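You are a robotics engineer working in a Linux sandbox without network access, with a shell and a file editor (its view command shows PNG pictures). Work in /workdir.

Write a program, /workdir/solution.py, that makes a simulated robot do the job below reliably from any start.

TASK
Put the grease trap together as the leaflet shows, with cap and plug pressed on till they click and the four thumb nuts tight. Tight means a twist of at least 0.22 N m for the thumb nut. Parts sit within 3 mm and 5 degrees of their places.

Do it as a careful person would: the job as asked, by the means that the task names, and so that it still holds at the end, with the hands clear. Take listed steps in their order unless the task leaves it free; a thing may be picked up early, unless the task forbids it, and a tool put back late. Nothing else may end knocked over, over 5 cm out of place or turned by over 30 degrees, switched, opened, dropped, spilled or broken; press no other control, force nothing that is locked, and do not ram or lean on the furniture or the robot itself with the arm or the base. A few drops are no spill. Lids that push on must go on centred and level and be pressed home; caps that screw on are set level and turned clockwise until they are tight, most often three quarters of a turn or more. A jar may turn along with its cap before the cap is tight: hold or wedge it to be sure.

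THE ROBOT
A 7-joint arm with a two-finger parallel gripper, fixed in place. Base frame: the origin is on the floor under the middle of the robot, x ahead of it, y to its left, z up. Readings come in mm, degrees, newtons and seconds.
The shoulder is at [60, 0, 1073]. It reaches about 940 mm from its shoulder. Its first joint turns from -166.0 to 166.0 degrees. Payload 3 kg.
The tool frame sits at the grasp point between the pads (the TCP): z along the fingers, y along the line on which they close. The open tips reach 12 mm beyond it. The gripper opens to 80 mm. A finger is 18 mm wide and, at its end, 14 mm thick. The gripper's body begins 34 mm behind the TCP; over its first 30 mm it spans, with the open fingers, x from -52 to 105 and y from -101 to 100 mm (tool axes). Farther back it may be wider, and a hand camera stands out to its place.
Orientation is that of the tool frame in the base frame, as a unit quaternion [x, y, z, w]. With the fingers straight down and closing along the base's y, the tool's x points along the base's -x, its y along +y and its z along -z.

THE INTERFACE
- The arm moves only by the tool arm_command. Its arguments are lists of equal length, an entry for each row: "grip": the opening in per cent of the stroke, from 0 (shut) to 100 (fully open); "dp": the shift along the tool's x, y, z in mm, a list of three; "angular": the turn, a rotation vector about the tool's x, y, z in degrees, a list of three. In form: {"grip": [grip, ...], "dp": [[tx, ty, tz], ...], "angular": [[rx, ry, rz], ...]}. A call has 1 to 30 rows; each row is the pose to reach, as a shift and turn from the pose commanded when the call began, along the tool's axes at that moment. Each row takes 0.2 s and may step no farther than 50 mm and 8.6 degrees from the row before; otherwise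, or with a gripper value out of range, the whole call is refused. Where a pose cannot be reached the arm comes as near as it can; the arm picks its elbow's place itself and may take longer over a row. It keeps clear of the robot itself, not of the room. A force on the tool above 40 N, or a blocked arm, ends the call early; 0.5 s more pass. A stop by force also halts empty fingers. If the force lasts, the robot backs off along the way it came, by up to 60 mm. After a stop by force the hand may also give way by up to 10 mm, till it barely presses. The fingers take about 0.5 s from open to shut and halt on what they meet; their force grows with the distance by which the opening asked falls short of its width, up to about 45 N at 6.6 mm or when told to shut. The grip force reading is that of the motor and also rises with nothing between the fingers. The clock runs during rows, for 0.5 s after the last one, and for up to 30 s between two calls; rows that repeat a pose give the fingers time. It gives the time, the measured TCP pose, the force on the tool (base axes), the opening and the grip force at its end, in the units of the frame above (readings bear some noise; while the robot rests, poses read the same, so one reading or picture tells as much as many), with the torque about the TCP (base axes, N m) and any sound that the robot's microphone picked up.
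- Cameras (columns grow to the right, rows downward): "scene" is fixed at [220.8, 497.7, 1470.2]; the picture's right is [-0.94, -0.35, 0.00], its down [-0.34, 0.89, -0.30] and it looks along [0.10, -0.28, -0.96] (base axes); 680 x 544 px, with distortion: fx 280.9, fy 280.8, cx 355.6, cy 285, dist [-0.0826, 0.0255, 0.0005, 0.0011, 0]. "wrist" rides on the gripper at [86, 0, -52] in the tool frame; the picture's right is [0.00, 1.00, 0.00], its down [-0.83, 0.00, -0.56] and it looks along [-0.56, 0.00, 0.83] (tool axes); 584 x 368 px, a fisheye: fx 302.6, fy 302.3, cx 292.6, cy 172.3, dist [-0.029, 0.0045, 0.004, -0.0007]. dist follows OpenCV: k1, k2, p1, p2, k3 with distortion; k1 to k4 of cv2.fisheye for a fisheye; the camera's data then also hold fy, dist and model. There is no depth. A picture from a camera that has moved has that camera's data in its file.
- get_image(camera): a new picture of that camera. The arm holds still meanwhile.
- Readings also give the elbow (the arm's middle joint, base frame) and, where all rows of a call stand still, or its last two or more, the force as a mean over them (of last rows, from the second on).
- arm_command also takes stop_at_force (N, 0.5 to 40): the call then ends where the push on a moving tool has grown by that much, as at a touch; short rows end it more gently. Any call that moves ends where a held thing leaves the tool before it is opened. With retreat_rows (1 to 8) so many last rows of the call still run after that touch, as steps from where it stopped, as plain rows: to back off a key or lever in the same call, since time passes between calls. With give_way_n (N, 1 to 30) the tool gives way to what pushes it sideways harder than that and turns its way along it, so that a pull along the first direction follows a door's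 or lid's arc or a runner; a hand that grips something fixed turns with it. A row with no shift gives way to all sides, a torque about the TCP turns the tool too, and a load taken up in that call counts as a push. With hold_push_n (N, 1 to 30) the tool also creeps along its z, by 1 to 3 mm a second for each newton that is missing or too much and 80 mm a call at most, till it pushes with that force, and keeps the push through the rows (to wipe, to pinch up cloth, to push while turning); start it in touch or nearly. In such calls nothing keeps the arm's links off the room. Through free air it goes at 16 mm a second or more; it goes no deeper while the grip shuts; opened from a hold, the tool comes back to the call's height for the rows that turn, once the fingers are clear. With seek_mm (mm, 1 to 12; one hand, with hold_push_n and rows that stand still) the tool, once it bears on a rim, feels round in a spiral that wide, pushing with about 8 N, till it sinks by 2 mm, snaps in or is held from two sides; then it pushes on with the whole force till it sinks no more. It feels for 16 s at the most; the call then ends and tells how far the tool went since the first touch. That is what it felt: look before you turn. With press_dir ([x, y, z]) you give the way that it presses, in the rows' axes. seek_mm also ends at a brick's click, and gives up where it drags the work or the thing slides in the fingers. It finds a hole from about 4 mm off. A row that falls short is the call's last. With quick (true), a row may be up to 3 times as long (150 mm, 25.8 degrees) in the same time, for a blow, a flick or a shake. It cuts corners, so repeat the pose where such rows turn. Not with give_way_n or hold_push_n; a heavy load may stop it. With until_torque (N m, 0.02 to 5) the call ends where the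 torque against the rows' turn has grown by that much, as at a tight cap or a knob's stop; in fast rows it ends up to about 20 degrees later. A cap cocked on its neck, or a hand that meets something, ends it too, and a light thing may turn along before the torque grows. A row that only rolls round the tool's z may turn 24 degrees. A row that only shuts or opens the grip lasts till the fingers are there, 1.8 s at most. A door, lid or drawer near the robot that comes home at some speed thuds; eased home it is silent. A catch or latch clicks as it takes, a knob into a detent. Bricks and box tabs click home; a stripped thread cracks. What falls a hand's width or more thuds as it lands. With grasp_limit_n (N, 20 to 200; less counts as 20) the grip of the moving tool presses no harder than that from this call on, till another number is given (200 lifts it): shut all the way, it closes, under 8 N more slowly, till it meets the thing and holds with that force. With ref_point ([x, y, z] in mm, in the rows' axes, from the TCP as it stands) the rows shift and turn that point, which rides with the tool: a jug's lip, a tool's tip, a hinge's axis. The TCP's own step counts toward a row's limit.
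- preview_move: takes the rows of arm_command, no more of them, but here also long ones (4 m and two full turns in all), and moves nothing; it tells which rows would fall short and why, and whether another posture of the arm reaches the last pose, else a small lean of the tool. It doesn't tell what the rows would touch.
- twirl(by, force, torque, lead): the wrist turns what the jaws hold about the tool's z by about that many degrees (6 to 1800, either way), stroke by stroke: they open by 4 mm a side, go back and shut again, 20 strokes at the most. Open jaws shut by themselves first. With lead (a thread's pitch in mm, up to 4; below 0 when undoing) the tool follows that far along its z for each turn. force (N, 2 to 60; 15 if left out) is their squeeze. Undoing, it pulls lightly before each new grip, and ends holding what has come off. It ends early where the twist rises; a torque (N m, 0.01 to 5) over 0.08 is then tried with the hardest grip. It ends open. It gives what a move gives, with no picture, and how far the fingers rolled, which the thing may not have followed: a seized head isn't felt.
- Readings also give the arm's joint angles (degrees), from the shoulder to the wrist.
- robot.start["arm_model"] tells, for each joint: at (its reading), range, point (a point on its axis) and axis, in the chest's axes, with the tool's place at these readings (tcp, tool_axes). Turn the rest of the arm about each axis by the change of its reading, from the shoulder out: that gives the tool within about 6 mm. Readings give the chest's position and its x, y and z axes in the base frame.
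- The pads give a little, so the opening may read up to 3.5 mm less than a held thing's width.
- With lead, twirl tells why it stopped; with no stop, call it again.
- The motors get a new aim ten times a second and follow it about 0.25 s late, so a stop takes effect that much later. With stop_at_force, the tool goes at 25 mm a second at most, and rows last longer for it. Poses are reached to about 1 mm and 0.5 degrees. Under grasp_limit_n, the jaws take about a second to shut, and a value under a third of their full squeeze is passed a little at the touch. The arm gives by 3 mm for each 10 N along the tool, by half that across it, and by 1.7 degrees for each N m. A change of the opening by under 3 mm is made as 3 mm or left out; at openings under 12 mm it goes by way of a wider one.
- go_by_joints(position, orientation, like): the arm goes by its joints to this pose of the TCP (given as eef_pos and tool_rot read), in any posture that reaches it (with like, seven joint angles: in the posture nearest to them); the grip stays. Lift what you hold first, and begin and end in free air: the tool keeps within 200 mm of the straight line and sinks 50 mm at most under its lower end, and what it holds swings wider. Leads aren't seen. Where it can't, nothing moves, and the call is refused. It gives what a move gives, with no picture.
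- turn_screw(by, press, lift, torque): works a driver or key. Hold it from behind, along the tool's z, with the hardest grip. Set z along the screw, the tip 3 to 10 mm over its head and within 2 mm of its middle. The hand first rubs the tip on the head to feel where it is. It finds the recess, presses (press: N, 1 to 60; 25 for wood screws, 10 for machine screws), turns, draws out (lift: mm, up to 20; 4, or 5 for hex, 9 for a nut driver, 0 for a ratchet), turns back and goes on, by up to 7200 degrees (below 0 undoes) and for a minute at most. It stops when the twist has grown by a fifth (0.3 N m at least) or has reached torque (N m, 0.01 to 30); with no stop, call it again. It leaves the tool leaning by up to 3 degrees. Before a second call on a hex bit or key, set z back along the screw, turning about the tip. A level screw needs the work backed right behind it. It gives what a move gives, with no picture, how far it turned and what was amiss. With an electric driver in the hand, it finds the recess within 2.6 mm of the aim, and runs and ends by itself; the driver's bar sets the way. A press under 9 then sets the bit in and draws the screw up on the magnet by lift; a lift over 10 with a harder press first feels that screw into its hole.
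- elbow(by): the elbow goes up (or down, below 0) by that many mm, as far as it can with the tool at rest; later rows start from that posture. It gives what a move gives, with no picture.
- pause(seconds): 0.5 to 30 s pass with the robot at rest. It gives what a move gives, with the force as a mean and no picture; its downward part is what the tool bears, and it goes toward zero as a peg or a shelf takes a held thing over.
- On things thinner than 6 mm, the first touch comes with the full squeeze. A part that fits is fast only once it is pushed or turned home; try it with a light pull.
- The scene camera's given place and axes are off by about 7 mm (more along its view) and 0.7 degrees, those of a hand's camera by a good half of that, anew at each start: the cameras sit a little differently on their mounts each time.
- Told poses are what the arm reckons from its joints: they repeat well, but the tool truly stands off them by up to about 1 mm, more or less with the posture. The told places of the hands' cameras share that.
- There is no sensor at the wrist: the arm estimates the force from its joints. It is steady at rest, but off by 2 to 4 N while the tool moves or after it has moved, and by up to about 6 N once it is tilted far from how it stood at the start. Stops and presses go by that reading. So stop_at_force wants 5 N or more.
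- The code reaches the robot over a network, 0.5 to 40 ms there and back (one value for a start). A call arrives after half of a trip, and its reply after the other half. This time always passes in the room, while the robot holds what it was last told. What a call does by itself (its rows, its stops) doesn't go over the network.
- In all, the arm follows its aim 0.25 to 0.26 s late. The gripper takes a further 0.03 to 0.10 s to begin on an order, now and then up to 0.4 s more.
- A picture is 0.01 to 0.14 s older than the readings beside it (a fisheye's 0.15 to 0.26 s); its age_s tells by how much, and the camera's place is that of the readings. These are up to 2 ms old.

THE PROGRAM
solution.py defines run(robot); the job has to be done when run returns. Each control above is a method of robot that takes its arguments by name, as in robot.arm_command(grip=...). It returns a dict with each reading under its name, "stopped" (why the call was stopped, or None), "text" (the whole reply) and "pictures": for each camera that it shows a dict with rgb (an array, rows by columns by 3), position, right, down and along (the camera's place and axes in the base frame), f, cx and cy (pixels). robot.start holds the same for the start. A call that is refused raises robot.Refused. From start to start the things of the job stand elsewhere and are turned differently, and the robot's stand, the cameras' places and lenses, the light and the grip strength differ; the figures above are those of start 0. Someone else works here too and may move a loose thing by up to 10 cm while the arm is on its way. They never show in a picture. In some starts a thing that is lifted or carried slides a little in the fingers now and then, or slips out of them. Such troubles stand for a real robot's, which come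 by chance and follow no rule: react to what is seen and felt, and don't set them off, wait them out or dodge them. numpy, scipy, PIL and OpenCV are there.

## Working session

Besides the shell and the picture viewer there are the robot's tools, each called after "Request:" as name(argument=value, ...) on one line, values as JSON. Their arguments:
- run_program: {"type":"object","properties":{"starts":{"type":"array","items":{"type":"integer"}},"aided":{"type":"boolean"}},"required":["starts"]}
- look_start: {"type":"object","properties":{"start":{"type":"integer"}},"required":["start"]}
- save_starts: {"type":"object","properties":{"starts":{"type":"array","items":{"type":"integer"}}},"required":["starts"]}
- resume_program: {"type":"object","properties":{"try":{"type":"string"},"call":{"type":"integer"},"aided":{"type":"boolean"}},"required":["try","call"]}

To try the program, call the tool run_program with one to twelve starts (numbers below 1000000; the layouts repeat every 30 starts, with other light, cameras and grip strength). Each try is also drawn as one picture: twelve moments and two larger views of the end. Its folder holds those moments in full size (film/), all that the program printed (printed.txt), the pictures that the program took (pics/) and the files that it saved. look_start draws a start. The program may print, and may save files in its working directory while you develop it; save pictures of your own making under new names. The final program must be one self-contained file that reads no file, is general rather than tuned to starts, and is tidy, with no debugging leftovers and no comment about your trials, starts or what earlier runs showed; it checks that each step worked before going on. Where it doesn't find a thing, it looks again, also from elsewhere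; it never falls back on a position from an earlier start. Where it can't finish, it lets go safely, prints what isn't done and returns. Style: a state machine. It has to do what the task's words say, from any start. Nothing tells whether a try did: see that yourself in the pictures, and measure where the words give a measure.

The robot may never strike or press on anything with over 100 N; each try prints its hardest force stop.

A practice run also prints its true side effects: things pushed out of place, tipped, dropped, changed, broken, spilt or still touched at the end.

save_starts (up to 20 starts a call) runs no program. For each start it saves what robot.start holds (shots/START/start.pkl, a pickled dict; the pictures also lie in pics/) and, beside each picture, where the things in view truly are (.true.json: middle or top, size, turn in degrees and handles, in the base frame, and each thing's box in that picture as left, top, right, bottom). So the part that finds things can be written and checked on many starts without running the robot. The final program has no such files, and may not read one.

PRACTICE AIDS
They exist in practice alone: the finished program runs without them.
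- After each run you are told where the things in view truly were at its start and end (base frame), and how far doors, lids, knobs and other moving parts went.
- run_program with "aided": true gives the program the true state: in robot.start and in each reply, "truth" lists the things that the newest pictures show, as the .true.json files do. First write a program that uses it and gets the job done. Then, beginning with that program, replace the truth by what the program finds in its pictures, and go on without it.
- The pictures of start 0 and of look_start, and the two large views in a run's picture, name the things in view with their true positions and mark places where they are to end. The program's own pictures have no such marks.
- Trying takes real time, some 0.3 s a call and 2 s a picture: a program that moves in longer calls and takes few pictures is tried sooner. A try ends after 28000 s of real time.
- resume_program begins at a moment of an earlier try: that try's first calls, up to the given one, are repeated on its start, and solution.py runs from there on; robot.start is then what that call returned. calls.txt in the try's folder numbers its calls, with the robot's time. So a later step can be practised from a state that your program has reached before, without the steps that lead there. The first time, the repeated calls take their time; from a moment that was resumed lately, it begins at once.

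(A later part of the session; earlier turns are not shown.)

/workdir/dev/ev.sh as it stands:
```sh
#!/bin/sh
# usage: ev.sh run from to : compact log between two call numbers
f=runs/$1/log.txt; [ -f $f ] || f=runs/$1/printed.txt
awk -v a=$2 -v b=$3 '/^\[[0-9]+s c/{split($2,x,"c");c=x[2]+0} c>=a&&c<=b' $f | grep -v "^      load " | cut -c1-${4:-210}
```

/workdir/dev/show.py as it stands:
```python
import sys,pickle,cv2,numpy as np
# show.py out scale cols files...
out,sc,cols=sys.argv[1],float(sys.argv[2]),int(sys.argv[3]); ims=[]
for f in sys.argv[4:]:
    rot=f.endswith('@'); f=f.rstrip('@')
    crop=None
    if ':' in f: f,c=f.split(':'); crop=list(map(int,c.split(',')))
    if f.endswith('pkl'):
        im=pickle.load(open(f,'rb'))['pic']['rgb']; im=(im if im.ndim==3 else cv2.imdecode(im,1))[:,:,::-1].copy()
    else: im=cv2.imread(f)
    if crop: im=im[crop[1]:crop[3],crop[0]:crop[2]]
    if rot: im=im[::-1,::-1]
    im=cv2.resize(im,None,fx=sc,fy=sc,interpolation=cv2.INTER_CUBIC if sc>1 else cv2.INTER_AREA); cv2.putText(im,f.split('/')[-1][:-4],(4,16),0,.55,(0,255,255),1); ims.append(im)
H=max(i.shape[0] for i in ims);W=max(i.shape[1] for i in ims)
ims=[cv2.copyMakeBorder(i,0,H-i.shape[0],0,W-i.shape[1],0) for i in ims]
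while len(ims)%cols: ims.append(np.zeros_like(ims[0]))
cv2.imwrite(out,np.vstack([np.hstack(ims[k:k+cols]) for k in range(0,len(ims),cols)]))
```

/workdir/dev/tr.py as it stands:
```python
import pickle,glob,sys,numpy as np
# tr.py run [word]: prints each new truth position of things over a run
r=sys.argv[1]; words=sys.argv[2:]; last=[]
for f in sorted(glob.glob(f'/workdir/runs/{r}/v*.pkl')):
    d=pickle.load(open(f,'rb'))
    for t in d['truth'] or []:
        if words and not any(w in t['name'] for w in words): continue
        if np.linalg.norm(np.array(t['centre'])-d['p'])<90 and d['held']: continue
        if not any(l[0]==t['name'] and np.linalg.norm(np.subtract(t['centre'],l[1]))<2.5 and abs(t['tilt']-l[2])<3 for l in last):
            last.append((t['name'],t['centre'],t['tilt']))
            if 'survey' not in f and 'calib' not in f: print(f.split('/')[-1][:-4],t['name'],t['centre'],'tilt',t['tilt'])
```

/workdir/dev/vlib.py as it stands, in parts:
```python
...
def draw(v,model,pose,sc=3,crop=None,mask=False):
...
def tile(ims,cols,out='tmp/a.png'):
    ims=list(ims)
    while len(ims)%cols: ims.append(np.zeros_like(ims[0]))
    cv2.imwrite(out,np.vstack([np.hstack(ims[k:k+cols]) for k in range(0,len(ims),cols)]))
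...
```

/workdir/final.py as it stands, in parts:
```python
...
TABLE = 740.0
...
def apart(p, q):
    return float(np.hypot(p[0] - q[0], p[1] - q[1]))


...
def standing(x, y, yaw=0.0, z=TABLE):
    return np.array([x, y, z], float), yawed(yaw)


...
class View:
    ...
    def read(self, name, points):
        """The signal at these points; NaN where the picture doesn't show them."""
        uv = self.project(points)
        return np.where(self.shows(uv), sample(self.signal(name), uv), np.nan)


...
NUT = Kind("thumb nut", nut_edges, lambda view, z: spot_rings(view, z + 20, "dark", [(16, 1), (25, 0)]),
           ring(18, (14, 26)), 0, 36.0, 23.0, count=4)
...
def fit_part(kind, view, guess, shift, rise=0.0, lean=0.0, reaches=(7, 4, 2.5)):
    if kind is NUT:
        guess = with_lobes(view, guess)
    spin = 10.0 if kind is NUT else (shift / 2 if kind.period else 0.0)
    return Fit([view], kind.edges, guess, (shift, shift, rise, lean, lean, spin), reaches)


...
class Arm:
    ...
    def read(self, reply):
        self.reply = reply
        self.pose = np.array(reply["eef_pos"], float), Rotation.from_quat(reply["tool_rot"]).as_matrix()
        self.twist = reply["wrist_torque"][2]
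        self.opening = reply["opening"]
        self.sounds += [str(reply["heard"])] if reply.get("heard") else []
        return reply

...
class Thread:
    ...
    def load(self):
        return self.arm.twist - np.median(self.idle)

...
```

```bash
cd /workdir && awk '/^\[[0-9]+s c/{split($2,x,"c");c=x[2]+0} c>=422&&c<=468' runs/020_start94/printed.txt | cut -c1-150 | head -42; grep -n "screw thumb\|release thumb" runs/020_start90/printed.txt | cut -c1-120
```

```text
[895s c422 1573r] screw thumb nut over 7.9 F [1.3 0.5 1.4] xy [-1.   1.6]
      load -0.28 turned 280 step 8 t 903.1 F [-2.8 -3.1  3.5] open 34.2 d [-0.9 -0.3  1.1] da -0.0
      load 0.16 turned 280 step 22 t 907.8 F [0.6 0.2 0.7] open 48.2 d [ 1.2 -0.4  0.1] da 0.1
      load -0.16 turned 560 step 15 t 913.2 F [-3.2 -0.9 -0.2] open 34.9 d [-0.8 -0.2 -0.1] da -0.2
      load 0.31 turned 560 step 22 t 917.5 F [0.8 0.9 1. ] open 47.9 d [ 0.1 -0.6  0.1] da 0.3
      load 0.19 turned 840 step 15 t 922.9 F [-3.4 -2.5  4. ] open 34.8 d [-0.5 -0.5  0.4] da -0.3
      load -0.02 turned 840 step 22 t 927.6 F [ 0.6 -0.9  0.6] open 47.8 d [ 0.7 -0.1 -0.3] da 0.1
      load 0.15 turned 1120 step 15 t 933.5 F [-3.6 -1.4  1.7] open 34.2 d [-0.8  0.  -0.5] da -0.3
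      load -0.11 turned 1120 step 22 t 938.3 F [-0.4  0.8 -0.2] open 48.2 d [ 0.6 -0.4 -0.4] da 0.1
      load 0.01 turned 1400 step 15 t 946.7 F [-1.6 -2.8  2.3] open 34.9 d [-0.7 -0.4 -0.2] da -0.0
      load -0.03 turned 1400 step 22 t 951.2 F [0.1 0.5 0.5] open 47.9 d [ 0.8 -0.6 -0.2] da 0.2
      load -0.16 turned 1680 step 15 t 956.7 F [-1.9 -0.2  1.4] open 34.7 d [-0.5 -0.2 -0.3] da 0.1
      load -0.01 turned 1680 step 22 t 960.9 F [ 0.1 -0.7 -0.2] open 47.8 d [ 0.9 -0.6  0.3] da -0.0
      load -0.06 turned 1750 step 15 t 963.6 F [-0.2  1.9  2.6] open 34.2 d [ 0.5 -0.9  0.2] da -0.0
      load -0.19 turned 1890 step 5 t 969.9 F [-1.7 -4.2  0.8] open 34.2 d [-0.3 -0.8  0.2] da -0.0
      load -0.07 turned 1960 step 5 t 975.6 F [-4.2 -3.5  0.1] open 34.2 d [-0.4 -0.4 -0.2] da -0.0
      load -0.08 turned 1960 step 22 t 980.7 F [-0.3  0.7  0.7] open 48.2 d [ 0.5 -0.6 -0.2] da 0.2
      load -0.02 turned 2100 step 5 t 988.0 F [-5.5 -7.3 -1.3] open 35.0 d [ 0.3 -1.3 -0.7] da -0.1
      >> 991.7 [476.1 654.9 928.5] [-1.6  0.1  1.1] open 34.9 ['stopped in row 15: the torque grew by the amount asked; the commanded pose is now the 
      load -0.03 turned 2171 step 5 t 991.7 F [-1.6  0.1  1.1] open 34.9 d [-0.  -0.6 -0.9] da 0.0
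      load 0.25 turned 2174 step 3 t 992.6 F [ 0.6 -1.6  0.9] open 34.9 d [ 0.1 -0.6 -0.9] da 1.0
      load 0.32 turned 2177 step 3 t 993.5 F [ 3.9 -2.2  2.2] open 34.9 d [ 0.2 -0.5 -0.8] da 1.0
      load 0.29 turned 2180 step 3 t 994.4 F [ 1.6 -4.   1.3] open 34.7 d [ 0.4 -0.7 -0.9] da 1.1
      load 0.11 turned 2183 step 3 t 995.4 F [ 2.2 -3.6  0.2] open 34.6 d [ 0.8 -0.5 -0.8] da 1.0
      load 0.29 turned 2186 step 3 t 996.3 F [ 4.3 -2.5  2.1] open 34.2 d [ 0.4 -0.7 -0.7] da 0.9
      load 0.48 turned 2189 step 3 t 997.2 F [5.8 2.3 1. ] open 34.2 d [ 0.5 -0.7 -0.7] da 1.2
      load 0.60 turned 2192 step 3 t 998.1 F [ 5.8  2.1 -1.2] open 34.2 d [ 0.4 -0.8 -0.7] da 1.0
[998s c462 1968r] release thumb nut over -0.7 F [ 5.8  2.1 -1.2] xy [-0.1  1.4]
[1001s c465 1975r] check thumb nut sounds ['snap']
    look v068_check [ 462.2  630.2 1010.1] spin 0 err [0.2 0.3 0.1] q3 7.3
      fit track_trap [-0.8 -0.1  0.   0.   0.  -0.2] sup 0.84 shown 0.43
      fit in_place [-0.4  0.1  0.3  0.   0.   0. ] sup 0.80 shown 1.00
[1004s c467 1977r] find thumb nut 
    look v069_find [ 279.9  395.1 1041. ] spin 0 err [ 2.2 -0.7  1. ] q3 10.9
      seen thum(311,458)1.17 thum(592,201)0.32
266:[707s c295 915r] screw thumb nut over 8.5 F [-0.4 -0.8  2.2] xy [ 0.1 -0.1]
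309:[838s c368 1308r] release thumb nut over 0.3 F [0.6 8.5 1.1] xy [-0.3 -1.7]
327:[890s c388 1385r] screw thumb nut over 8.4 F [-1.1 -3.6  2.9] xy [0.7 2.6]
354:[990s c428 1752r] release thumb nut over -0.2 F [-1.3 -5.7  4.8] xy [0.5 3.3]
375:[1049s c453 1820r] screw thumb nut over 7.7 F [1.  1.  4.2] xy [-0.7  0.1]
400:[1150s c491 2204r] release thumb nut over -0.3 F [-0.7  1.5  1.5] xy [-0.3  0.2]
507:[1419s c596 2502r] screw thumb nut over 7.6 F [-0.8  0.6  2.1] xy [-0.3  1.1]
530:[1515s c632 2758r] release thumb nut over -0.6 F [ 5.1 -0.1  1.2] xy [-0.3  0.8]
```

```bash
cd /workdir && python3 dev/show.py tmp/a.png 1.5 2 runs/020_start94/v067_bring.pkl runs/020_start94/v068_check.pkl runs/020_start90/v067_bring.pkl runs/020_start90/v068_check.pkl
```

```text
(no output)
```

View /workdir/tmp/a.png

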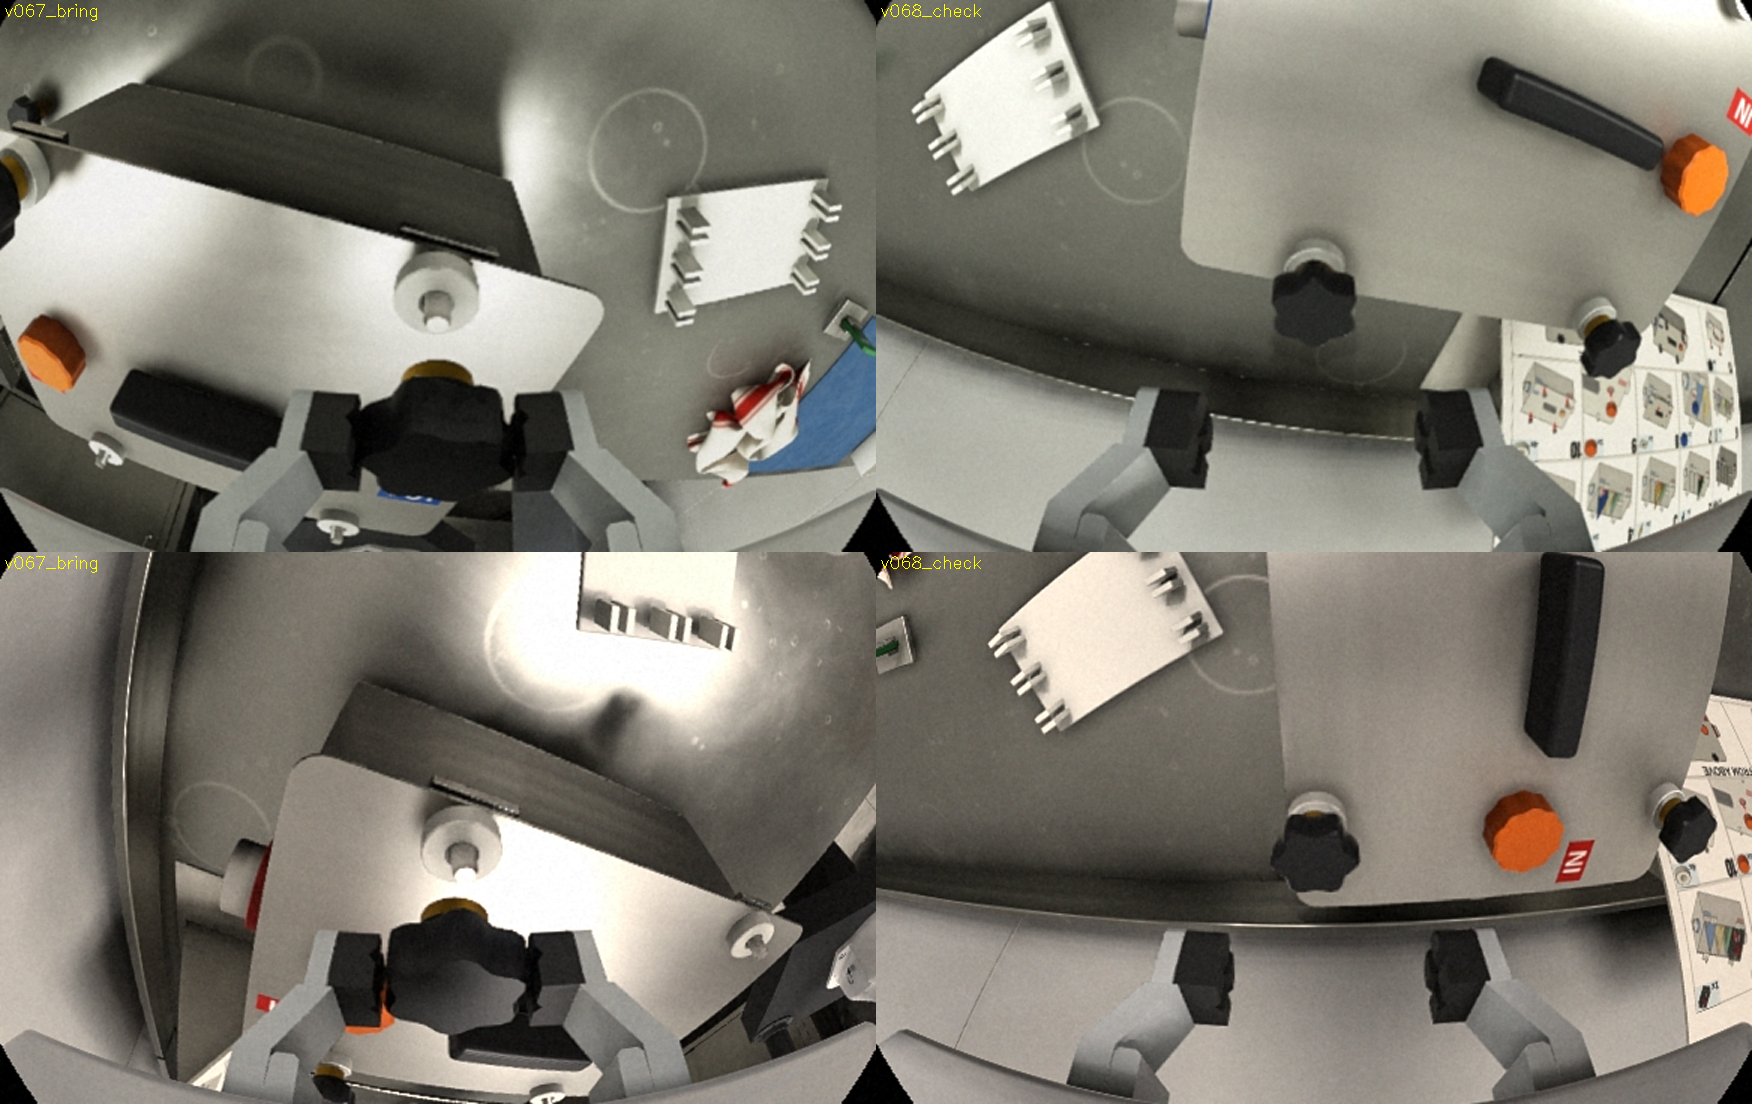

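```bash
cd /workdir && for r in 100 117 110; do echo "== $r"; grep -v "load \|seen" runs/020_start$r/printed.txt | awk '/bring plug/{p=1} /find washer/{p=0} p' | cut -c1-200; done; grep "" runs/020_start100/calls.txt | head -3; echo "== 118"; sh dev/ev.sh 020_start118 195 226 200 | grep -v seen
```

```text
== 100
[503s c208 604r] bring plug held [ 0.5  0.  26.3] open 36.1 F [ 1.6 -0.8  0.4]
    look v047_bring [488.  578.4 961.3] spin 25 err [-0.4 -0.   0. ] q3 18.3
      truth held [-0.1  0.9 12. ] 0 sampling plug
      fit measure_held [ 1.  -0.6  0.   0.   0.   0. ] sup 0.68 shown 0.78
      fit track_trap [-0.1  0.9  0.   0.   0.   0.2] sup 0.94 shown 0.34
[508s c210 610r] insert plug 
[512s c211 616r] release plug over 4.5 F [2.9 0.2 0.4] xy [-0.7 -0.1]
[515s c214 619r] press plug 
Not finished: the plug won't go home. Not fitted: plug, washer, washer, washer, washer, thumb nut, thumb nut, thumb nut, thumb nut.
== 117
[541s c218 620r] bring plug held [-0.1  0.  25.8] open 35.9 F [-1.3 -0.3 -1.7]
    look v049_bring [327.3 662.9 960.7] spin 15 err [-0.4  0.6 -0.1] q3 12.5
      truth held [ 0.9  1.4 12.1] 0 sampling plug
      fit measure_held [0.3 0.  0.  0.  0.  0. ] sup 0.72 shown 0.50
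      fit track_trap [-0.9  1.9  0.   0.   0.   0.5] sup 0.91 shown 0.34
[545s c220 625r] insert plug 
      >> 552.8 [328.1 662.5 917.4] [0.8 0.4 1.4] open 35.9 ['the tool went since the first touch: [0.1, -1.3, -3.4]', 'heard: snap', 'stopped in row 5: it sank and bears again, or is held from two sid
[553s c223 641r] release plug over 2.1 F [0.8 0.4 1.4] xy [ 1.  -0.8]
[556s c226 645r] press plug 
Not finished: the plug won't go home. Not fitted: plug, washer, washer, washer, washer, thumb nut, thumb nut, thumb nut, thumb nut.
== 110
[452s c186 569r] bring plug held [ 0.6  0.  25.8] open 36.8 F [ 0.7  1.1 -1.1]
    look v043_bring [437.1 625.4 961.6] spin 20 err [-0.3 -0.1  0.8] q3 6.9
      truth held [ 0.1  0.1 12.2] 1 sampling plug
      fit measure_held [ 0.1 -0.   0.   0.   0.   0. ] sup 0.82 shown 0.78
      fit track_trap [-1.   1.2  0.   0.   0.   0.5] sup 0.96 shown 0.36
[456s c188 574r] insert plug 
[460s c189 581r] release plug over 3.2 F [0.4 0.5 0.7] xy [ 0.4 -0.2]
[463s c192 584r] press plug 
      >> 476.7 [437.  625.5 927.6] [-6.  -9.3 28.5] open 0.0 ['heard: snap']
[478s c199 621r] check plug sounds ['snap']
    look v044_check [ 422.   600.1 1009. ] spin 0 err [ 0.6 -0.1 -1. ] q3 5.4
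      fit track_trap [ 0.6 -0.5  0.   0.   0.  -0.2] sup 0.99 shown 0.74
      fit in_place [0.2 0.3 0.7 0.  0.  0. ] sup 1.00 shown 1.00
1 4.3 s arm_command
2 4.3 s get_image
3 6.5 s arm_command
== 118
[480s c199 582r] take lid 
[487s c203 588r] back_off lid 
[490s c204 590r] find lid 
    look v051_find [ 118.6  769.9 1040.1] spin 95 err [-0.2 -0.5  0.1] q3 2.4
[492s c206 593r] find lid 
    look v052_find [  -3.1  769.7 1040.5] spin -64 err [-0.  -0.4  0.5] q3 -17.0
[498s c208 599r] approach lid at [ 54.8 841.  740. ] pitch 0 roll -15 off 0 slant 0 swerve 0 aside False spin 92 room 12
    look v053_approach [ 54.4 840.9 815.9] spin 92 err [-0.4 -0.1 -0.2] q3 3.3
      fit approach [-0.8 -0.9  0.   0.   0.  -0. ] sup 0.92 shown 0.43
[512s c211 609r] take lid 
[519s c215 614r] back_off lid 
[522s c216 616r] find lid 
    look v054_find [ 103.1  771.5 1039.9] spin 49 err [ 0.3 -0.  -0.1] q3 -0.1
[525s c218 619r] approach lid at [ 54.9 838.1 740. ] pitch 0 roll -15 off 0 slant 0 swerve 0 aside False spin 92 room 12
    look v055_approach [ 55.1 838.1 816.4] spin 92 err [0.2 0.  0.3] q3 5.2
      fit approach [-1.1 -1.4  0.   0.   0.  -0.1] sup 0.59 shown 0.43
[535s c221 626r] take lid 
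[542s c225 632r] back_off lid 
[546s c226 634r] find lid 
[546s c226 634r] search lid 
    look v056_search [ 106.3  728.3 1040. ] spin 0 err [ 0.  -0.2  0. ] q3 -10.2
    look v057_search [  95.3  549.1 1040. ] spin 0 err [0.4 0.2 0. ] q3 -11.9
    look v058_search [  81.4  329.6 1039.5] spin 0 err [ 0.5  0.3 -0.5] q3 -9.6
    look v059_search [ 202.8  297.4 1040.4] spin -0 err [ 0.  -0.1  0.4] q3 -17.0
    look v060_search [ 314.9  209.8 1040. ] spin 0 err [-0.2  0.5  0. ] q3 0.8
    look v061_search [ 379.4   81.5 1039.9] spin 0 err [-0.3 -0.4 -0.1] q3 -7.3
    look v062_search [ 592.7  136.6 1039.8] spin -0 err [-0.1  0.1 -0.2] q3 -8.7
    look v063_search [ 766.9  181.3 1039.5] spin -0 err [-0.3  0.2 -0.5] q3 -7.3
    look v064_search [ 485.7  348.3 1040.3] spin 0 err [ 0.5 -0.6  0.3] q3 2.2
    look v065_search [ 623.9  462.8 1039.7] spin 0 err [-0.5 -0.2 -0.3] q3 2.6
    look v066_search [ 298.1  495.5 1040. ] spin -0 err [ 0.2 -0.4  0. ] q3 15.8
    look v067_search [ 375.5  657.9 1039.9] spin -0 err [-0.3 -0.3 -0.1] q3 11.2
    look v068_search [-113.4  522.  1040.4] spin -0 err [-0.1  0.   0.4] q3 1.1
    look v069_search [ -43.8  313.  1039.9] spin -0 err [ 0.2 -0.2 -0.1] q3 -1.3
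    look v070_search [-170.   692.7 1039.3] spin -0 err [ 0.  -0.1 -0.7] q3 0.2
```

```bash
cd /workdir && echo "== 117"; sh dev/ev.sh 020_start117 92 122 170 | grep -v seen; echo "== 105"; sh dev/ev.sh 020_start105 70 104 190 | grep -v seen
```

```text
== 117
[209s c92 278r] find basket 
    look v025_find [ 456.   284.5 1040.3] spin -0 err [0.3 0.6 0.3] q3 -8.9
[212s c94 281r] approach basket at [512.3 323.7 740. ] pitch -4 roll 0 off 0 slant 0 swerve 0 aside False spin -68 room 12
    look v026_approach [512.7 323.7 867.2] spin -68 err [0.4 0.  0.2] q3 -10.0
      fit approach [ 0.1 -2.5  0.   0.   0.  -0. ] sup 0.03 shown 0.94
[223s c97 291r] back_off basket 
[226s c98 292r] find basket 
    look v027_find [ 454.3  337.4 1039.7] spin 0 err [-0.1  1.1 -0.3] q3 -5.8
[230s c100 321r] approach basket at [507.7 381.7 740. ] pitch -4 roll -18 off 0 slant 0 swerve 0 aside False spin 107 room -20
    look v028_approach [507.9 382.4 867.1] spin 107 err [0.2 0.7 0.1] q3 -3.7
      fit approach [-3.4  4.   0.   0.   0.  -0.3] sup 0.87 shown 0.90
[262s c103 339r] take basket 
[270s c107 345r] back_off basket 
[273s c108 347r] find basket 
    look v029_find [ 553.   334.1 1040.1] spin 97 err [0.2 0.1 0.1] q3 -9.0
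[274s c110 350r] approach basket at [507.  386.9 740. ] pitch -4 roll 0 off 0 slant 0 swerve 0 aside False spin 107 room 12
    look v030_approach [507.2 387.2 867. ] spin 107 err [0.2 0.3 0. ] q3 -6.4
      fit approach [ 1.7 -1.9  0.   0.   0.  -0.5] sup 0.21 shown 0.94
[284s c113 358r] back_off basket 
      >> 289.4 [512.  391.  868.1] [1.5 1.2 0. ] open 24.2 ['out of reach, approached as far as the arm can: row 19 (row 19: joint 7 at its end (1 is at the shoulder); sh
[289s c114 361r] find basket 
      >> 290.9 [507.7 393.2 963.4] [0.3 1.2 0.9] open 24.2 ['out of reach, approached as far as the arm can: row 5 (row 5: joint 2, 7 at its end (1 is at the shoulder); s
    look v031_find [ 446.6  414.9 1040.1] spin -66 err [ 0.2 -0.4  0.1] q3 -39.6
[302s c119 371r] approach basket at [512.6 392.5 740. ] pitch -4 roll 0 off 0 slant 0 swerve 0 aside False spin 105 room 10
    look v032_approach [512.3 392.3 867.4] spin 105 err [-0.3 -0.2  0.4] q3 -0.1
      fit approach [-0.1  0.1  0.   0.   0.   0.1] sup 0.83 shown 0.94
== 105
[158s c70 228r] find scum plate 
    look v021_find [ 687.7  386.4 1040. ] spin 0 err [-0.3 -0.3  0. ] q3 -10.4
[160s c72 232r] approach scum plate at [747.6 422.9 748. ] pitch -8 roll 0 off 0 slant 0 swerve 0 aside False spin 135 room 12
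    look v022_approach [747.2 422.8 929. ] spin 136 err [-0.4 -0.1  0. ] q3 6.5
      fit approach [-2.8 -0.1  0.   0.   0.  -0. ] sup 0.69 shown 1.00
[174s c75 240r] take scum plate 
[184s c79 250r] bring scum plate held [-18.    0.  129.6] open 4.1 F [ 1.  -1.9 -0.3]
    look v023_bring [ 534.4  529.9 1065.6] spin -4 err [-0.8 -1.3 -0.2] q3 -6.0
      truth held [ 2.8 -0.3 69.2] 0 scum plate
      fit measure_held [-0.1 -1.   1.6 -0.7  0.4 -0.4] sup 0.88 shown 0.42
      fit track_trap [0.3 0.  0.  0.  0.  0. ] sup 0.85 shown 0.88
[189s c81 257r] insert scum plate 
      >> 205.0 [534.6 530.7 974.2] [-0.7 -2.1 -0.2] open 4.1 ['the tool went since the first touch: [-0.8, -0.5, -46.9]', 'stopped in row 5: it sank and bears again, or is held from two side
[207s c85 285r] draw_out scum plate over 96.9 F [-0.7 -2.1 -0.7] xy [-11.8   1.7]
    look v024_draw_out [ 451.2  515.9 1073.6] spin -0 err [-1.5 -0.7 -0.6] q3 -1.9
      truth held [ 8.3  0.  68.3] 3 scum plate
      fit track_trap [ 0. -0.  0.  0.  0. -0.] sup 0.84 shown 0.86
[212s c88 294r] bring scum plate held [-17.9   1.  128. ] open 4.1 F [-1.  -0.3  0. ]
    look v025_bring [ 534.5  531.1 1064.2] spin -4 err [-0.8 -0.7 -0. ] q3 -3.4
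      truth held [ 8.5 -0.7 69.1] 6 scum plate
      fit measure_held [ 1.3 -0.4  3.  -0.1  0.9 -0.1] sup 1.00 shown 0.36
      fit track_trap [-0.3  0.4  0.   0.   0.   0. ] sup 0.85 shown 0.88
[214s c90 297r] insert scum plate 
      >> 225.9 [537.6 534.6 967.1] [-0.7 -3.1  0.7] open 4.1 ['the tool went since the first touch: [-0.6, 0.4, -44.5]', 'stopped in row 5: it sank and bears again, or is held from two sides
[228s c94 318r] draw_out scum plate over 93.3 F [-0.2 -2.3  0.5] xy [-10.6   0.2]
    look v026_draw_out [ 450.6  516.  1070.8] spin -0 err [-1.9 -0.9 -0.5] q3 0.6
      truth held [10.5  0.8 67. ] 2 scum plate
      fit track_trap [-0.  0.  0.  0.  0.  0.] sup 0.85 shown 0.86
[233s c97 331r] bring scum plate held [-16.2   1.4 125.2] open 4.1 F [ 0.  -1.4 -0.7]
    look v027_bring [ 536.9  533.  1061.6] spin -4 err [-0.5 -0.8  0.4] q3 -1.2
      truth held [11.5  0.2 67.6] 11 scum plate
      fit measure_held [ 0.9 -0.   0.6 -0.   0.6 -0.7] sup 0.61 shown 0.31
      fit measure_held [ 0.8  0.   0.8 -0.1  0.1 -0.3] sup 1.00 shown 0.27
      fit track_trap [0.2 0.9 0.  0.  0.  0.1] sup 0.85 shown 0.86
[235s c99 335r] insert scum plate 
      >> 248.7 [541.  537.  960.1] [-0.3 -1.6  1.8] open 4.1 ['the tool went since the first touch: [2.9, 2.1, -6.7]', 'stopped in row 5: it sank and bears again, or is held from two sides; 
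[250s c103 358r] draw_out scum plate over 85.7 F [-1.  -2.6  1.3] xy [-2.8 -0. ]
    look v028_draw_out [ 451.2  516.9 1070.1] spin -0 err [-1.7 -0.1 -0.4] q3 3.1
      truth held [17.4  0.7 69.1] 13 scum plate
      fit track_trap [ 0. -0.  0.  0.  0. -0.] sup 0.82 shown 0.84
```

```bash
cd /workdir && for r in 91 92 100 110 112 118; do echo "== $r"; python3 dev/tr.py 020_start$r | grep -v "_check " | head -8; done; echo; sh dev/ev.sh 020_start110 513 545 150| grep -v "track_trap"; sh dev/ev.sh 020_start112 248 280 150 | grep -v "track_trap"
```

```text
== 91
v015_bring weir plate [648.0, 480.0, 817.0] tilt 0
v015_bring scum plate [684.0, 491.0, 817.0] tilt 0
v038_approach trap lid [14.0, 768.0, 756.0] tilt 0
== 92
== 100
v014_bring weir plate [842.0, 344.0, 817.0] tilt 0
v014_bring scum plate [853.0, 380.0, 817.0] tilt 0
v025_approach strainer basket [751.0, 319.0, 779.0] tilt 0
v048_find sampling plug [488.0, 579.0, 904.0] tilt 0
v071_set_down thumb nut [537.0, 214.0, 753.0] tilt 0
== 110
v015_bring weir plate [732.0, 398.0, 817.0] tilt 0
v015_bring scum plate [769.0, 408.0, 817.0] tilt 0
== 112
== 118
v016_bring weir plate [679.0, 483.0, 817.0] tilt 0
v016_bring scum plate [702.0, 513.0, 817.0] tilt 0
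v054_find trap lid [55.0, 837.0, 756.0] tilt 0

[1178s c516 2483r] approach thumb nut at [410.9 419.  740. ] pitch 4 roll 0 off 0 slant 1 swerve 0 aside False spin 0 room 10
    look v074_approach [408.8 416.5 812.9] spin 0 err [-0.3 -0.3 -0.1] q3 0.6
      fit approach [ 0.4  0.5  0.   0.   0.  -2. ] sup 0.31 shown 1.00
      seen
[1191s c519 2491r] back_off thumb nut 
[1194s c520 2493r] find thumb nut 
    look v075_find [ -32.5  767.2 1039.5] spin -0 err [-0.2  0.  -0.5] q3 18.5
      seen
[1199s c522 2496r] find thumb nut 
    look v076_find [  10.9  770.7 1040.7] spin 0 err [ 0.4 -0.4  0.7] q3 17.7
      seen thum(-13,956)0.23
[1200s c524 2498r] find thumb nut 
    look v077_find [  57.4  772.7 1040.1] spin 94 err [-0.2  0.   0.1] q3 2.5
      seen thum(-53,928)0.18
[1207s c529 2504r] find thumb nut 
    look v078_find [ -33.9  767.  1040.6] spin -0 err [-0.3  0.   0.6] q3 -6.5
      seen
[1212s c531 2507r] find thumb nut 
    look v079_find [ -40.   765.9 1040.1] spin -64 err [-0.5 -0.4  0.1] q3 -16.9
      seen thum(26,944)0.23 thum(411,419)0.16
[1215s c533 2510r] find thumb nut 
    look v080_find [  31.8  772.3 1039.8] spin 0 err [-0.   0.1 -0.2] q3 -7.9
      seen
[1218s c535 2513r] find thumb nut 
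    look v081_find [ 464.4  374.3 1040.4] spin 97 err [-0.2  0.3  0.4] q3 -18.2
      seen thum(411,419)0.50
[1223s c537 2521r] approach thumb nut at [411.4 419.3 740. ] pitch 4 roll 0 off 0 slant 1 swerve 0 aside False spin 0 room 10
    look v082_approach [409.9 417.2 813.2] spin -0 err [0.3 0.  0.2] q3 -13.4
      fit approach [-0.1  0.2  0.   0.   0.  -7.1] sup 0.33 shown 1.00
      seen
[1238s c540 2531r] back_off thumb nut 
[1241s c541 2532r] find thumb nut 
    look v083_find [  -3.3  770.3 1039.9] spin -0 err [ 0.1  0.2 -0.1] q3 0.0
      seen thum(-9,955)0.25
[1246s c543 2536r] find thumb nut 
    look v084_find [  46.   773.  1040.4] spin 48 err [-0.2  0.4  0.4] q3 6.6
      seen
[1248s c545 2539r] find thumb nut 
    look v085_find [ 714.8    6.8 1039.8] spin -0 err [ 0.2 -0.2 -0.2] q3 -1.7
      seen thum(850,90)0.16
[617s c249 782r] check washer sounds ['snap']
    look v056_check [ 272.7  540.2 1010. ] spin 0 err [0.  0.3 0. ] q3 2.3
      fit in_place [-0.2 -0.2 -0.6  0.   0.   0. ] sup 0.77 shown 1.00
[619s c251 784r] find washer 
    look v057_find [ 614.6  539.  1039.7] spin 0 err [-0.3  1.3 -0.3] q3 -6.9
      seen wash(669,589)1.50
[622s c253 792r] approach washer at [669.5 588.7 740. ] pitch 28 roll 0 off 0 slant 0 swerve 0 aside False spin 40 room -9
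[633s c255 804r] back_off washer 
[635s c256 808r] find washer 
    look v058_find [ 657.   489.6 1039.1] spin 95 err [-1.   0.3 -0.9] q3 8.7
      seen wash(670,589)0.98
[638s c258 823r] approach washer at [669.7 589.  740. ] pitch 28 roll 0 off 0 slant 0 swerve 0 aside False spin 40 room -9
[649s c260 834r] back_off washer 
[651s c261 839r] find washer 
    look v059_find [ 695.5  334.9 1039.6] spin -0 err [-2.5 -0.1 -0.4] q3 -7.0
      seen wash(669,588)0.80
[654s c263 852r] approach washer at [668.6 588.5 740. ] pitch 24 roll 0 off 0 slant 1 swerve -0.3 aside False spin 40 room -8
    look v060_approach [680.  570.1 805.5] spin 41 err [ 1.3  0.6 -0.8] q3 10.8
      fit approach [1.4 0.5 0.  0.  0.  0. ] sup 0.79 shown 1.00
[668s c266 861r] take washer 
      >> 672.5 [672.  588.8 758.5] [ 1.4  0.4 -1. ] open 37.7 ['the forearm leant on something, up to 7 N']
      >> 673.1 [671.9 588.9 758.6] [ 1.1 -0.1 -0.3] open 24.2 ['the forearm leant on something, up to 18 N', 'stopped in row 1: the arm was blocked; t
[679s c270 879r] bring washer held [ 8.4  0.  16.6] open 24.2 F [ 0.3 -0.2 -0.5]
    look v061_bring [399.4 456.6 953.9] spin 10 err [ 0.2 -0.3  0.3] q3 13.6
      truth held [0.2 0.1 4.7] 1 nylon washer
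      fit measure_held [3.3 0.2 0.  0.  0.  0. ] sup 0.78 shown 0.80
[682s c272 884r] set_down washer held [ 8.4  0.  16.6] open 24.2 F [0.3 0.7 1.2]
    look v062_set_down [ 373.7  522.1 1059.7] spin -0 err [-0.1 -0.1 -0.3] q3 -1.5
```

```bash
cd /workdir && grep -h "leant\|blocked" runs/020_*/printed.txt | cut -c1-170; grep -H "approach.* room -\|approach.* room [0-2]$" runs/020_*/printed.txt | cut -c10-170; python3 - <<'EOF'
import pickle,glob
for r in (91,100,110,118):
    P=[]
    for f in sorted(glob.glob(f'/workdir/runs/020_start{r}/v0[0-3]*.pkl')):
        for t in pickle.load(open(f,'rb'))['truth']:
            if 'stand' in t['name'] and (t['centre'],t['yaw']) not in P: P.append((t['centre'],t['yaw']))
    print(r,P)
EOF
grep -H "approach s[cu].* plate\|approach weir" runs/020_*/printed.txt | grep -v "roll 0" | cut -c10-170; cat dev/p1.py | tail -12; cat dev/tl.py
```

```text
      >> 672.5 [672.  588.8 758.5] [ 1.4  0.4 -1. ] open 37.7 ['the forearm leant on something, up to 7 N']
      >> 673.1 [671.9 588.9 758.6] [ 1.1 -0.1 -0.3] open 24.2 ['the forearm leant on something, up to 18 N', 'stopped in row 1: the arm was blocked; the commanded pose is
start100/printed.txt:[118s c58 184r] approach weir plate at [845.2 343.3 748. ] pitch 12 roll 0 off -45 slant 0 swerve 0 aside False spin -43 room -4
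start100/printed.txt:[246s c104 339r] approach basket at [751.4 318.6 740. ] pitch -4 roll 12 off 0 slant 0 swerve 0 aside False spin 106 room -4
start105/printed.txt:[678s c309 908r] approach basket at [648.8 282.7 740. ] pitch -4 roll 0 off 0 slant 0 swerve 0 aside False spin -75 room -9
start110/printed.txt:[116s c56 215r] approach weir plate at [732.9 398.3 748. ] pitch 0 roll 0 off 0 slant 0 swerve 0 aside False spin 75 room -6
start112/printed.txt:[119s c59 210r] approach weir plate at [620.6 356.7 748. ] pitch 0 roll 0 off 0 slant 0 swerve 0 aside False spin -77 room -3
start112/printed.txt:[237s c97 355r] approach basket at [567.6 295.1 740. ] pitch -4 roll -18 off 0 slant 0 swerve 0 aside False spin -76 room -1
start112/printed.txt:[363s c139 493r] approach cap at [476.6 243.2 740. ] pitch 0 roll 0 off 0 slant 0 swerve 0 aside False spin 10 room -9
start112/printed.txt:[622s c253 792r] approach washer at [669.5 588.7 740. ] pitch 28 roll 0 off 0 slant 0 swerve 0 aside False spin 40 room -9
start112/printed.txt:[638s c258 823r] approach washer at [669.7 589.  740. ] pitch 28 roll 0 off 0 slant 0 swerve 0 aside False spin 40 room -9
start112/printed.txt:[654s c263 852r] approach washer at [668.6 588.5 740. ] pitch 24 roll 0 off 0 slant 1 swerve -0.3 aside False spin 40 room -8
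start112/printed.txt:[1197s c473 2313r] approach thumb nut at [297.4 432.2 740. ] pitch 0 roll 0 off 0 slant 0 swerve 0 aside False spin 10 room -4
start117/printed.txt:[230s c100 321r] approach basket at [507.7 381.7 740. ] pitch -4 roll -18 off 0 slant 0 swerve 0 aside False spin 107 room -20
start117/printed.txt:[1215s c509 2395r] approach thumb nut at [112.3 618.1 740. ] pitch 0 roll 0 off 0 slant 0 swerve 0 aside False spin 10 room -12
start118/printed.txt:[122s c58 215r] approach weir plate at [678.8 483.7 748. ] pitch 0 roll 0 off 0 slant 0 swerve 0 aside False spin -76 room -6
start90/printed.txt:[120s c56 223r] approach weir plate at [689.  345.3 748. ] pitch 0 roll 0 off 0 slant 0 swerve 0 aside False spin -50 room -2
start90/printed.txt:[1162s c501 2238r] approach thumb nut at [338.  432.3 740. ] pitch 0 roll 0 off 0 slant 0 swerve 0 aside False spin -40 room -4
start90/printed.txt:[1203s c510 2289r] approach thumb nut at [338.6 431.2 740. ] pitch 0 roll 0 off 0 slant 0 swerve 0 aside False spin 10 room -6
start90/printed.txt:[1237s c517 2330r] approach thumb nut at [337.7 431.8 740. ] pitch 0 roll 0 off 0 slant 0 swerve 0 aside False spin -40 room -5
start90/printed.txt:[1271s c524 2370r] approach thumb nut at [337.9 431.9 740. ] pitch 0 roll 0 off 0 slant 0 swerve 0 aside False spin -40 room -5
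start92/printed.txt:[68s c37 138r] approach screen plate at [721.3 481.2 748. ] pitch 8 roll 0 off -45 slant 0 swerve 0 aside False spin 79 room -0
start92/printed.txt:[1111s c484 2270r] approach thumb nut at [306.6 466.  740. ] pitch 0 roll 0 off 0 slant 0 swerve 0 aside False spin 10 room -4
start94/printed.txt:[1163s c527 2400r] approach thumb nut at [209.2 848.3 740. ] pitch -44 roll -12 off 0 slant 1 swerve 0 aside True spin 115 room -5
91 []
100 []
110 []
118 []
start100/printed.txt:[66s c38 115r] approach screen plate at [860.8 388.3 748. ] pitch 12 roll 12 off -45 slant 0 swerve 0 aside False spin -46 room 3
start100/printed.txt:[171s c78 245r] approach scum plate at [855.7 379.1 748. ] pitch -20 roll -12 off 15 slant 0 swerve 0 aside False spin 134 room 12
start105/printed.txt:[410s c165 583r] approach scum plate at [965.4  -8.9 748. ] pitch 20 roll 12 off -45 slant 0 swerve 0 aside False spin -49 room 12
start105/printed.txt:[479s c191 637r] approach scum plate at [965.3  -6.7 748. ] pitch 20 roll 12 off -45 slant 0 swerve 0 aside False spin -49 room 12
start110/printed.txt:[67s c37 128r] approach screen plate at [787.6 414.2 748. ] pitch 0 roll -9 off -15 slant 0 swerve 0 aside False spin 77 room 3
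start110/printed.txt:[176s c75 271r] approach scum plate at [769.6 408.2 748. ] pitch 0 roll 3 off 30 slant 0 swerve 0 aside False spin -103 room 12
start117/printed.txt:[67s c37 120r] approach screen plate at [711.1 487.  748. ] pitch 0 roll -3 off 0 slant 0 swerve 0 aside False spin 74 room 4
start118/printed.txt:[71s c39 133r] approach screen plate at [714.  528.1 748. ] pitch -4 roll -9 off 15 slant 0 swerve 0 aside False spin 102 room 5
start118/printed.txt:[190s c80 276r] approach scum plate at [ 922.8 -164.6  748. ] pitch 0 roll -18 off -45 slant 0 swerve 0 aside False spin 58 room 12
start118/printed.txt:[259s c111 342r] approach scum plate at [702.5 513.7 748. ] pitch -12 roll -3 off 0 slant 0 swerve 0 aside False spin 103 room 12
start91/printed.txt:[64s c34 121r] approach screen plate at [718.3 501.2 748. ] pitch 8 roll -3 off -15 slant 1 swerve 0 aside False spin 71 room 3
        if not L: continue
        t0=time.time(); g=plan_grasp(st,b,L); c=0; dt=time.time()-t0; tt=max(tt,dt)
        if g is None: out.append(f'{st.kind.name[:5]} NONE'); b.fitted(st); b.taken(L[0]); continue
        pc,yaws=plan_placing(st,b,g.held())
        room=clearance(g.way_out(),st.kind.width+12,b.obstacles(g.thing),st.kind,g.held())
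        room2=clearance([hand_at(st,b.trap,g.held(),yaws[0],st.early+o) for o in (0,15,30)],st.kind.width+12,carry(b.trap,b.assembly[b.assembly[:,2]>st.seat[2]+1]))
        if g.pitch or g.roll or g.offset or min(room,room2)<4:
            out.append(f'{st.kind.name[:5]}['+(f' p{g.pitch}' if g.pitch else '')+(f' r{g.roll}' if g.roll else '')+(f' o{g.offset:.0f}' if g.offset else '')+f' h{wrap(to_polar(g.pose())[3]):.0f}'*(abs(g.pitch)>16)+(' s' if g.slant else '')+(' w' if g.swerve else '')+(f' c{room:.0f}' if room<8 else '')+(f' C{room2:.0f}' if room2<8 else '')+(f' run{yaws[0]-yaws[-1]:.0f}' if st.kind is NUT else '')+']')
        b.taken(g.thing)
        if g.aside: d=plan_set_down(b,g); out.append(f'aside{d.thing.pose[0]}')
        b.fitted(st)
    print(n,f'{tt:.0f}s',*out,flush=True)
import json,glob,numpy as np
def layout(n):
    L=[];seen=set()
    for f in sorted(glob.glob(f'/workdir/shots/{n%30}/pics/*.true.json')):
        d=json.load(open(f))
        for t in [v for v in d.values() if isinstance(v,list)][0]:
            k=(t['name'],tuple(t['centre']))
            if k not in seen: seen.add(k); L.append(t)
    return L
```

```bash
cd /workdir && cat > dev/n1.py <<'EOF'
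exec(open('dev/vlib.py').read())
ims=[]
for f in ['020_start110/v074_approach','020_start110/v082_approach','020_start110/v079_find','020_start90/v082_approach','020_start90/v076_find','020_start90/v083_find','020_start92/v082_find','020_start92/v085_approach']:
    fs=glob.glob('runs/'+f[:-len(f.split('_')[-1])]+'*.pkl')
    v=load(fs[0]); T=[t for t in v.d['truth'] if 'nut' in t['name'] and t['centre'][2]<800]
    if not T: continue
    t=T[0]; fit=fit_part(NUT,v,standing(*t['centre'][:2]),5.0); print(f,round(fit.support,2),fit.change[:2],[(s[0][0][:2].round(),round(s[1],2)) for s in NUT.spot(v,TABLE) if apart(s[0][0],t['centre'])<12])
    sc=3 if 'approach' in fs[0] else 7
    ims.append(draw(v,NUT.edges,fit.pose,sc,(400,400)))
tile(ims,4)
EOF
python3 dev/n1.py; python3 dev/p1.py 0 1 4 22
```

```text
020_start90/v082_approach 0.47 [-0.8   0.12] []
020_start90/v076_find 0.92 [-0.13 -0.62] []
020_start90/v083_find 0.85 [ 0.31 -0.55] []
020_start92/v082_find 0.0 [0. 0.] []
020_start92/v085_approach 0.73 [-0.93 -1.01] []
0 7s scum [ p-4] baske[ p-4] plug[ p4] washe[ p8] washe[ p4] thumb[ p8 run140] thumb[ p16 run280]
1 18s scree[ r-3 o-45 c7] scum [ p-4] baske[ p-4] lid[ p12] washe[ p12] washe[ p4 s] thumb[ p12 run110] thumb[ p8 s run280] thumb[ p12 s run280]
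4 10s scree[ o-15 c8] scum [ p-4] baske[ p-4] lid[ p4] washe[ p12 s] washe[ p4 s] washe[ p16 s c6] thumb[ p16 run110] thumb[ p8 s run225] thumb[ p-44 r-12 h115 s c-6 run150] aside[495. 370. 740.]
22 3s scum [ p-4] baske[ p-4] washe[ p4] washe[ p8 s] washe[ p28 h40 c-9] thumb[ p8 s run280]
```

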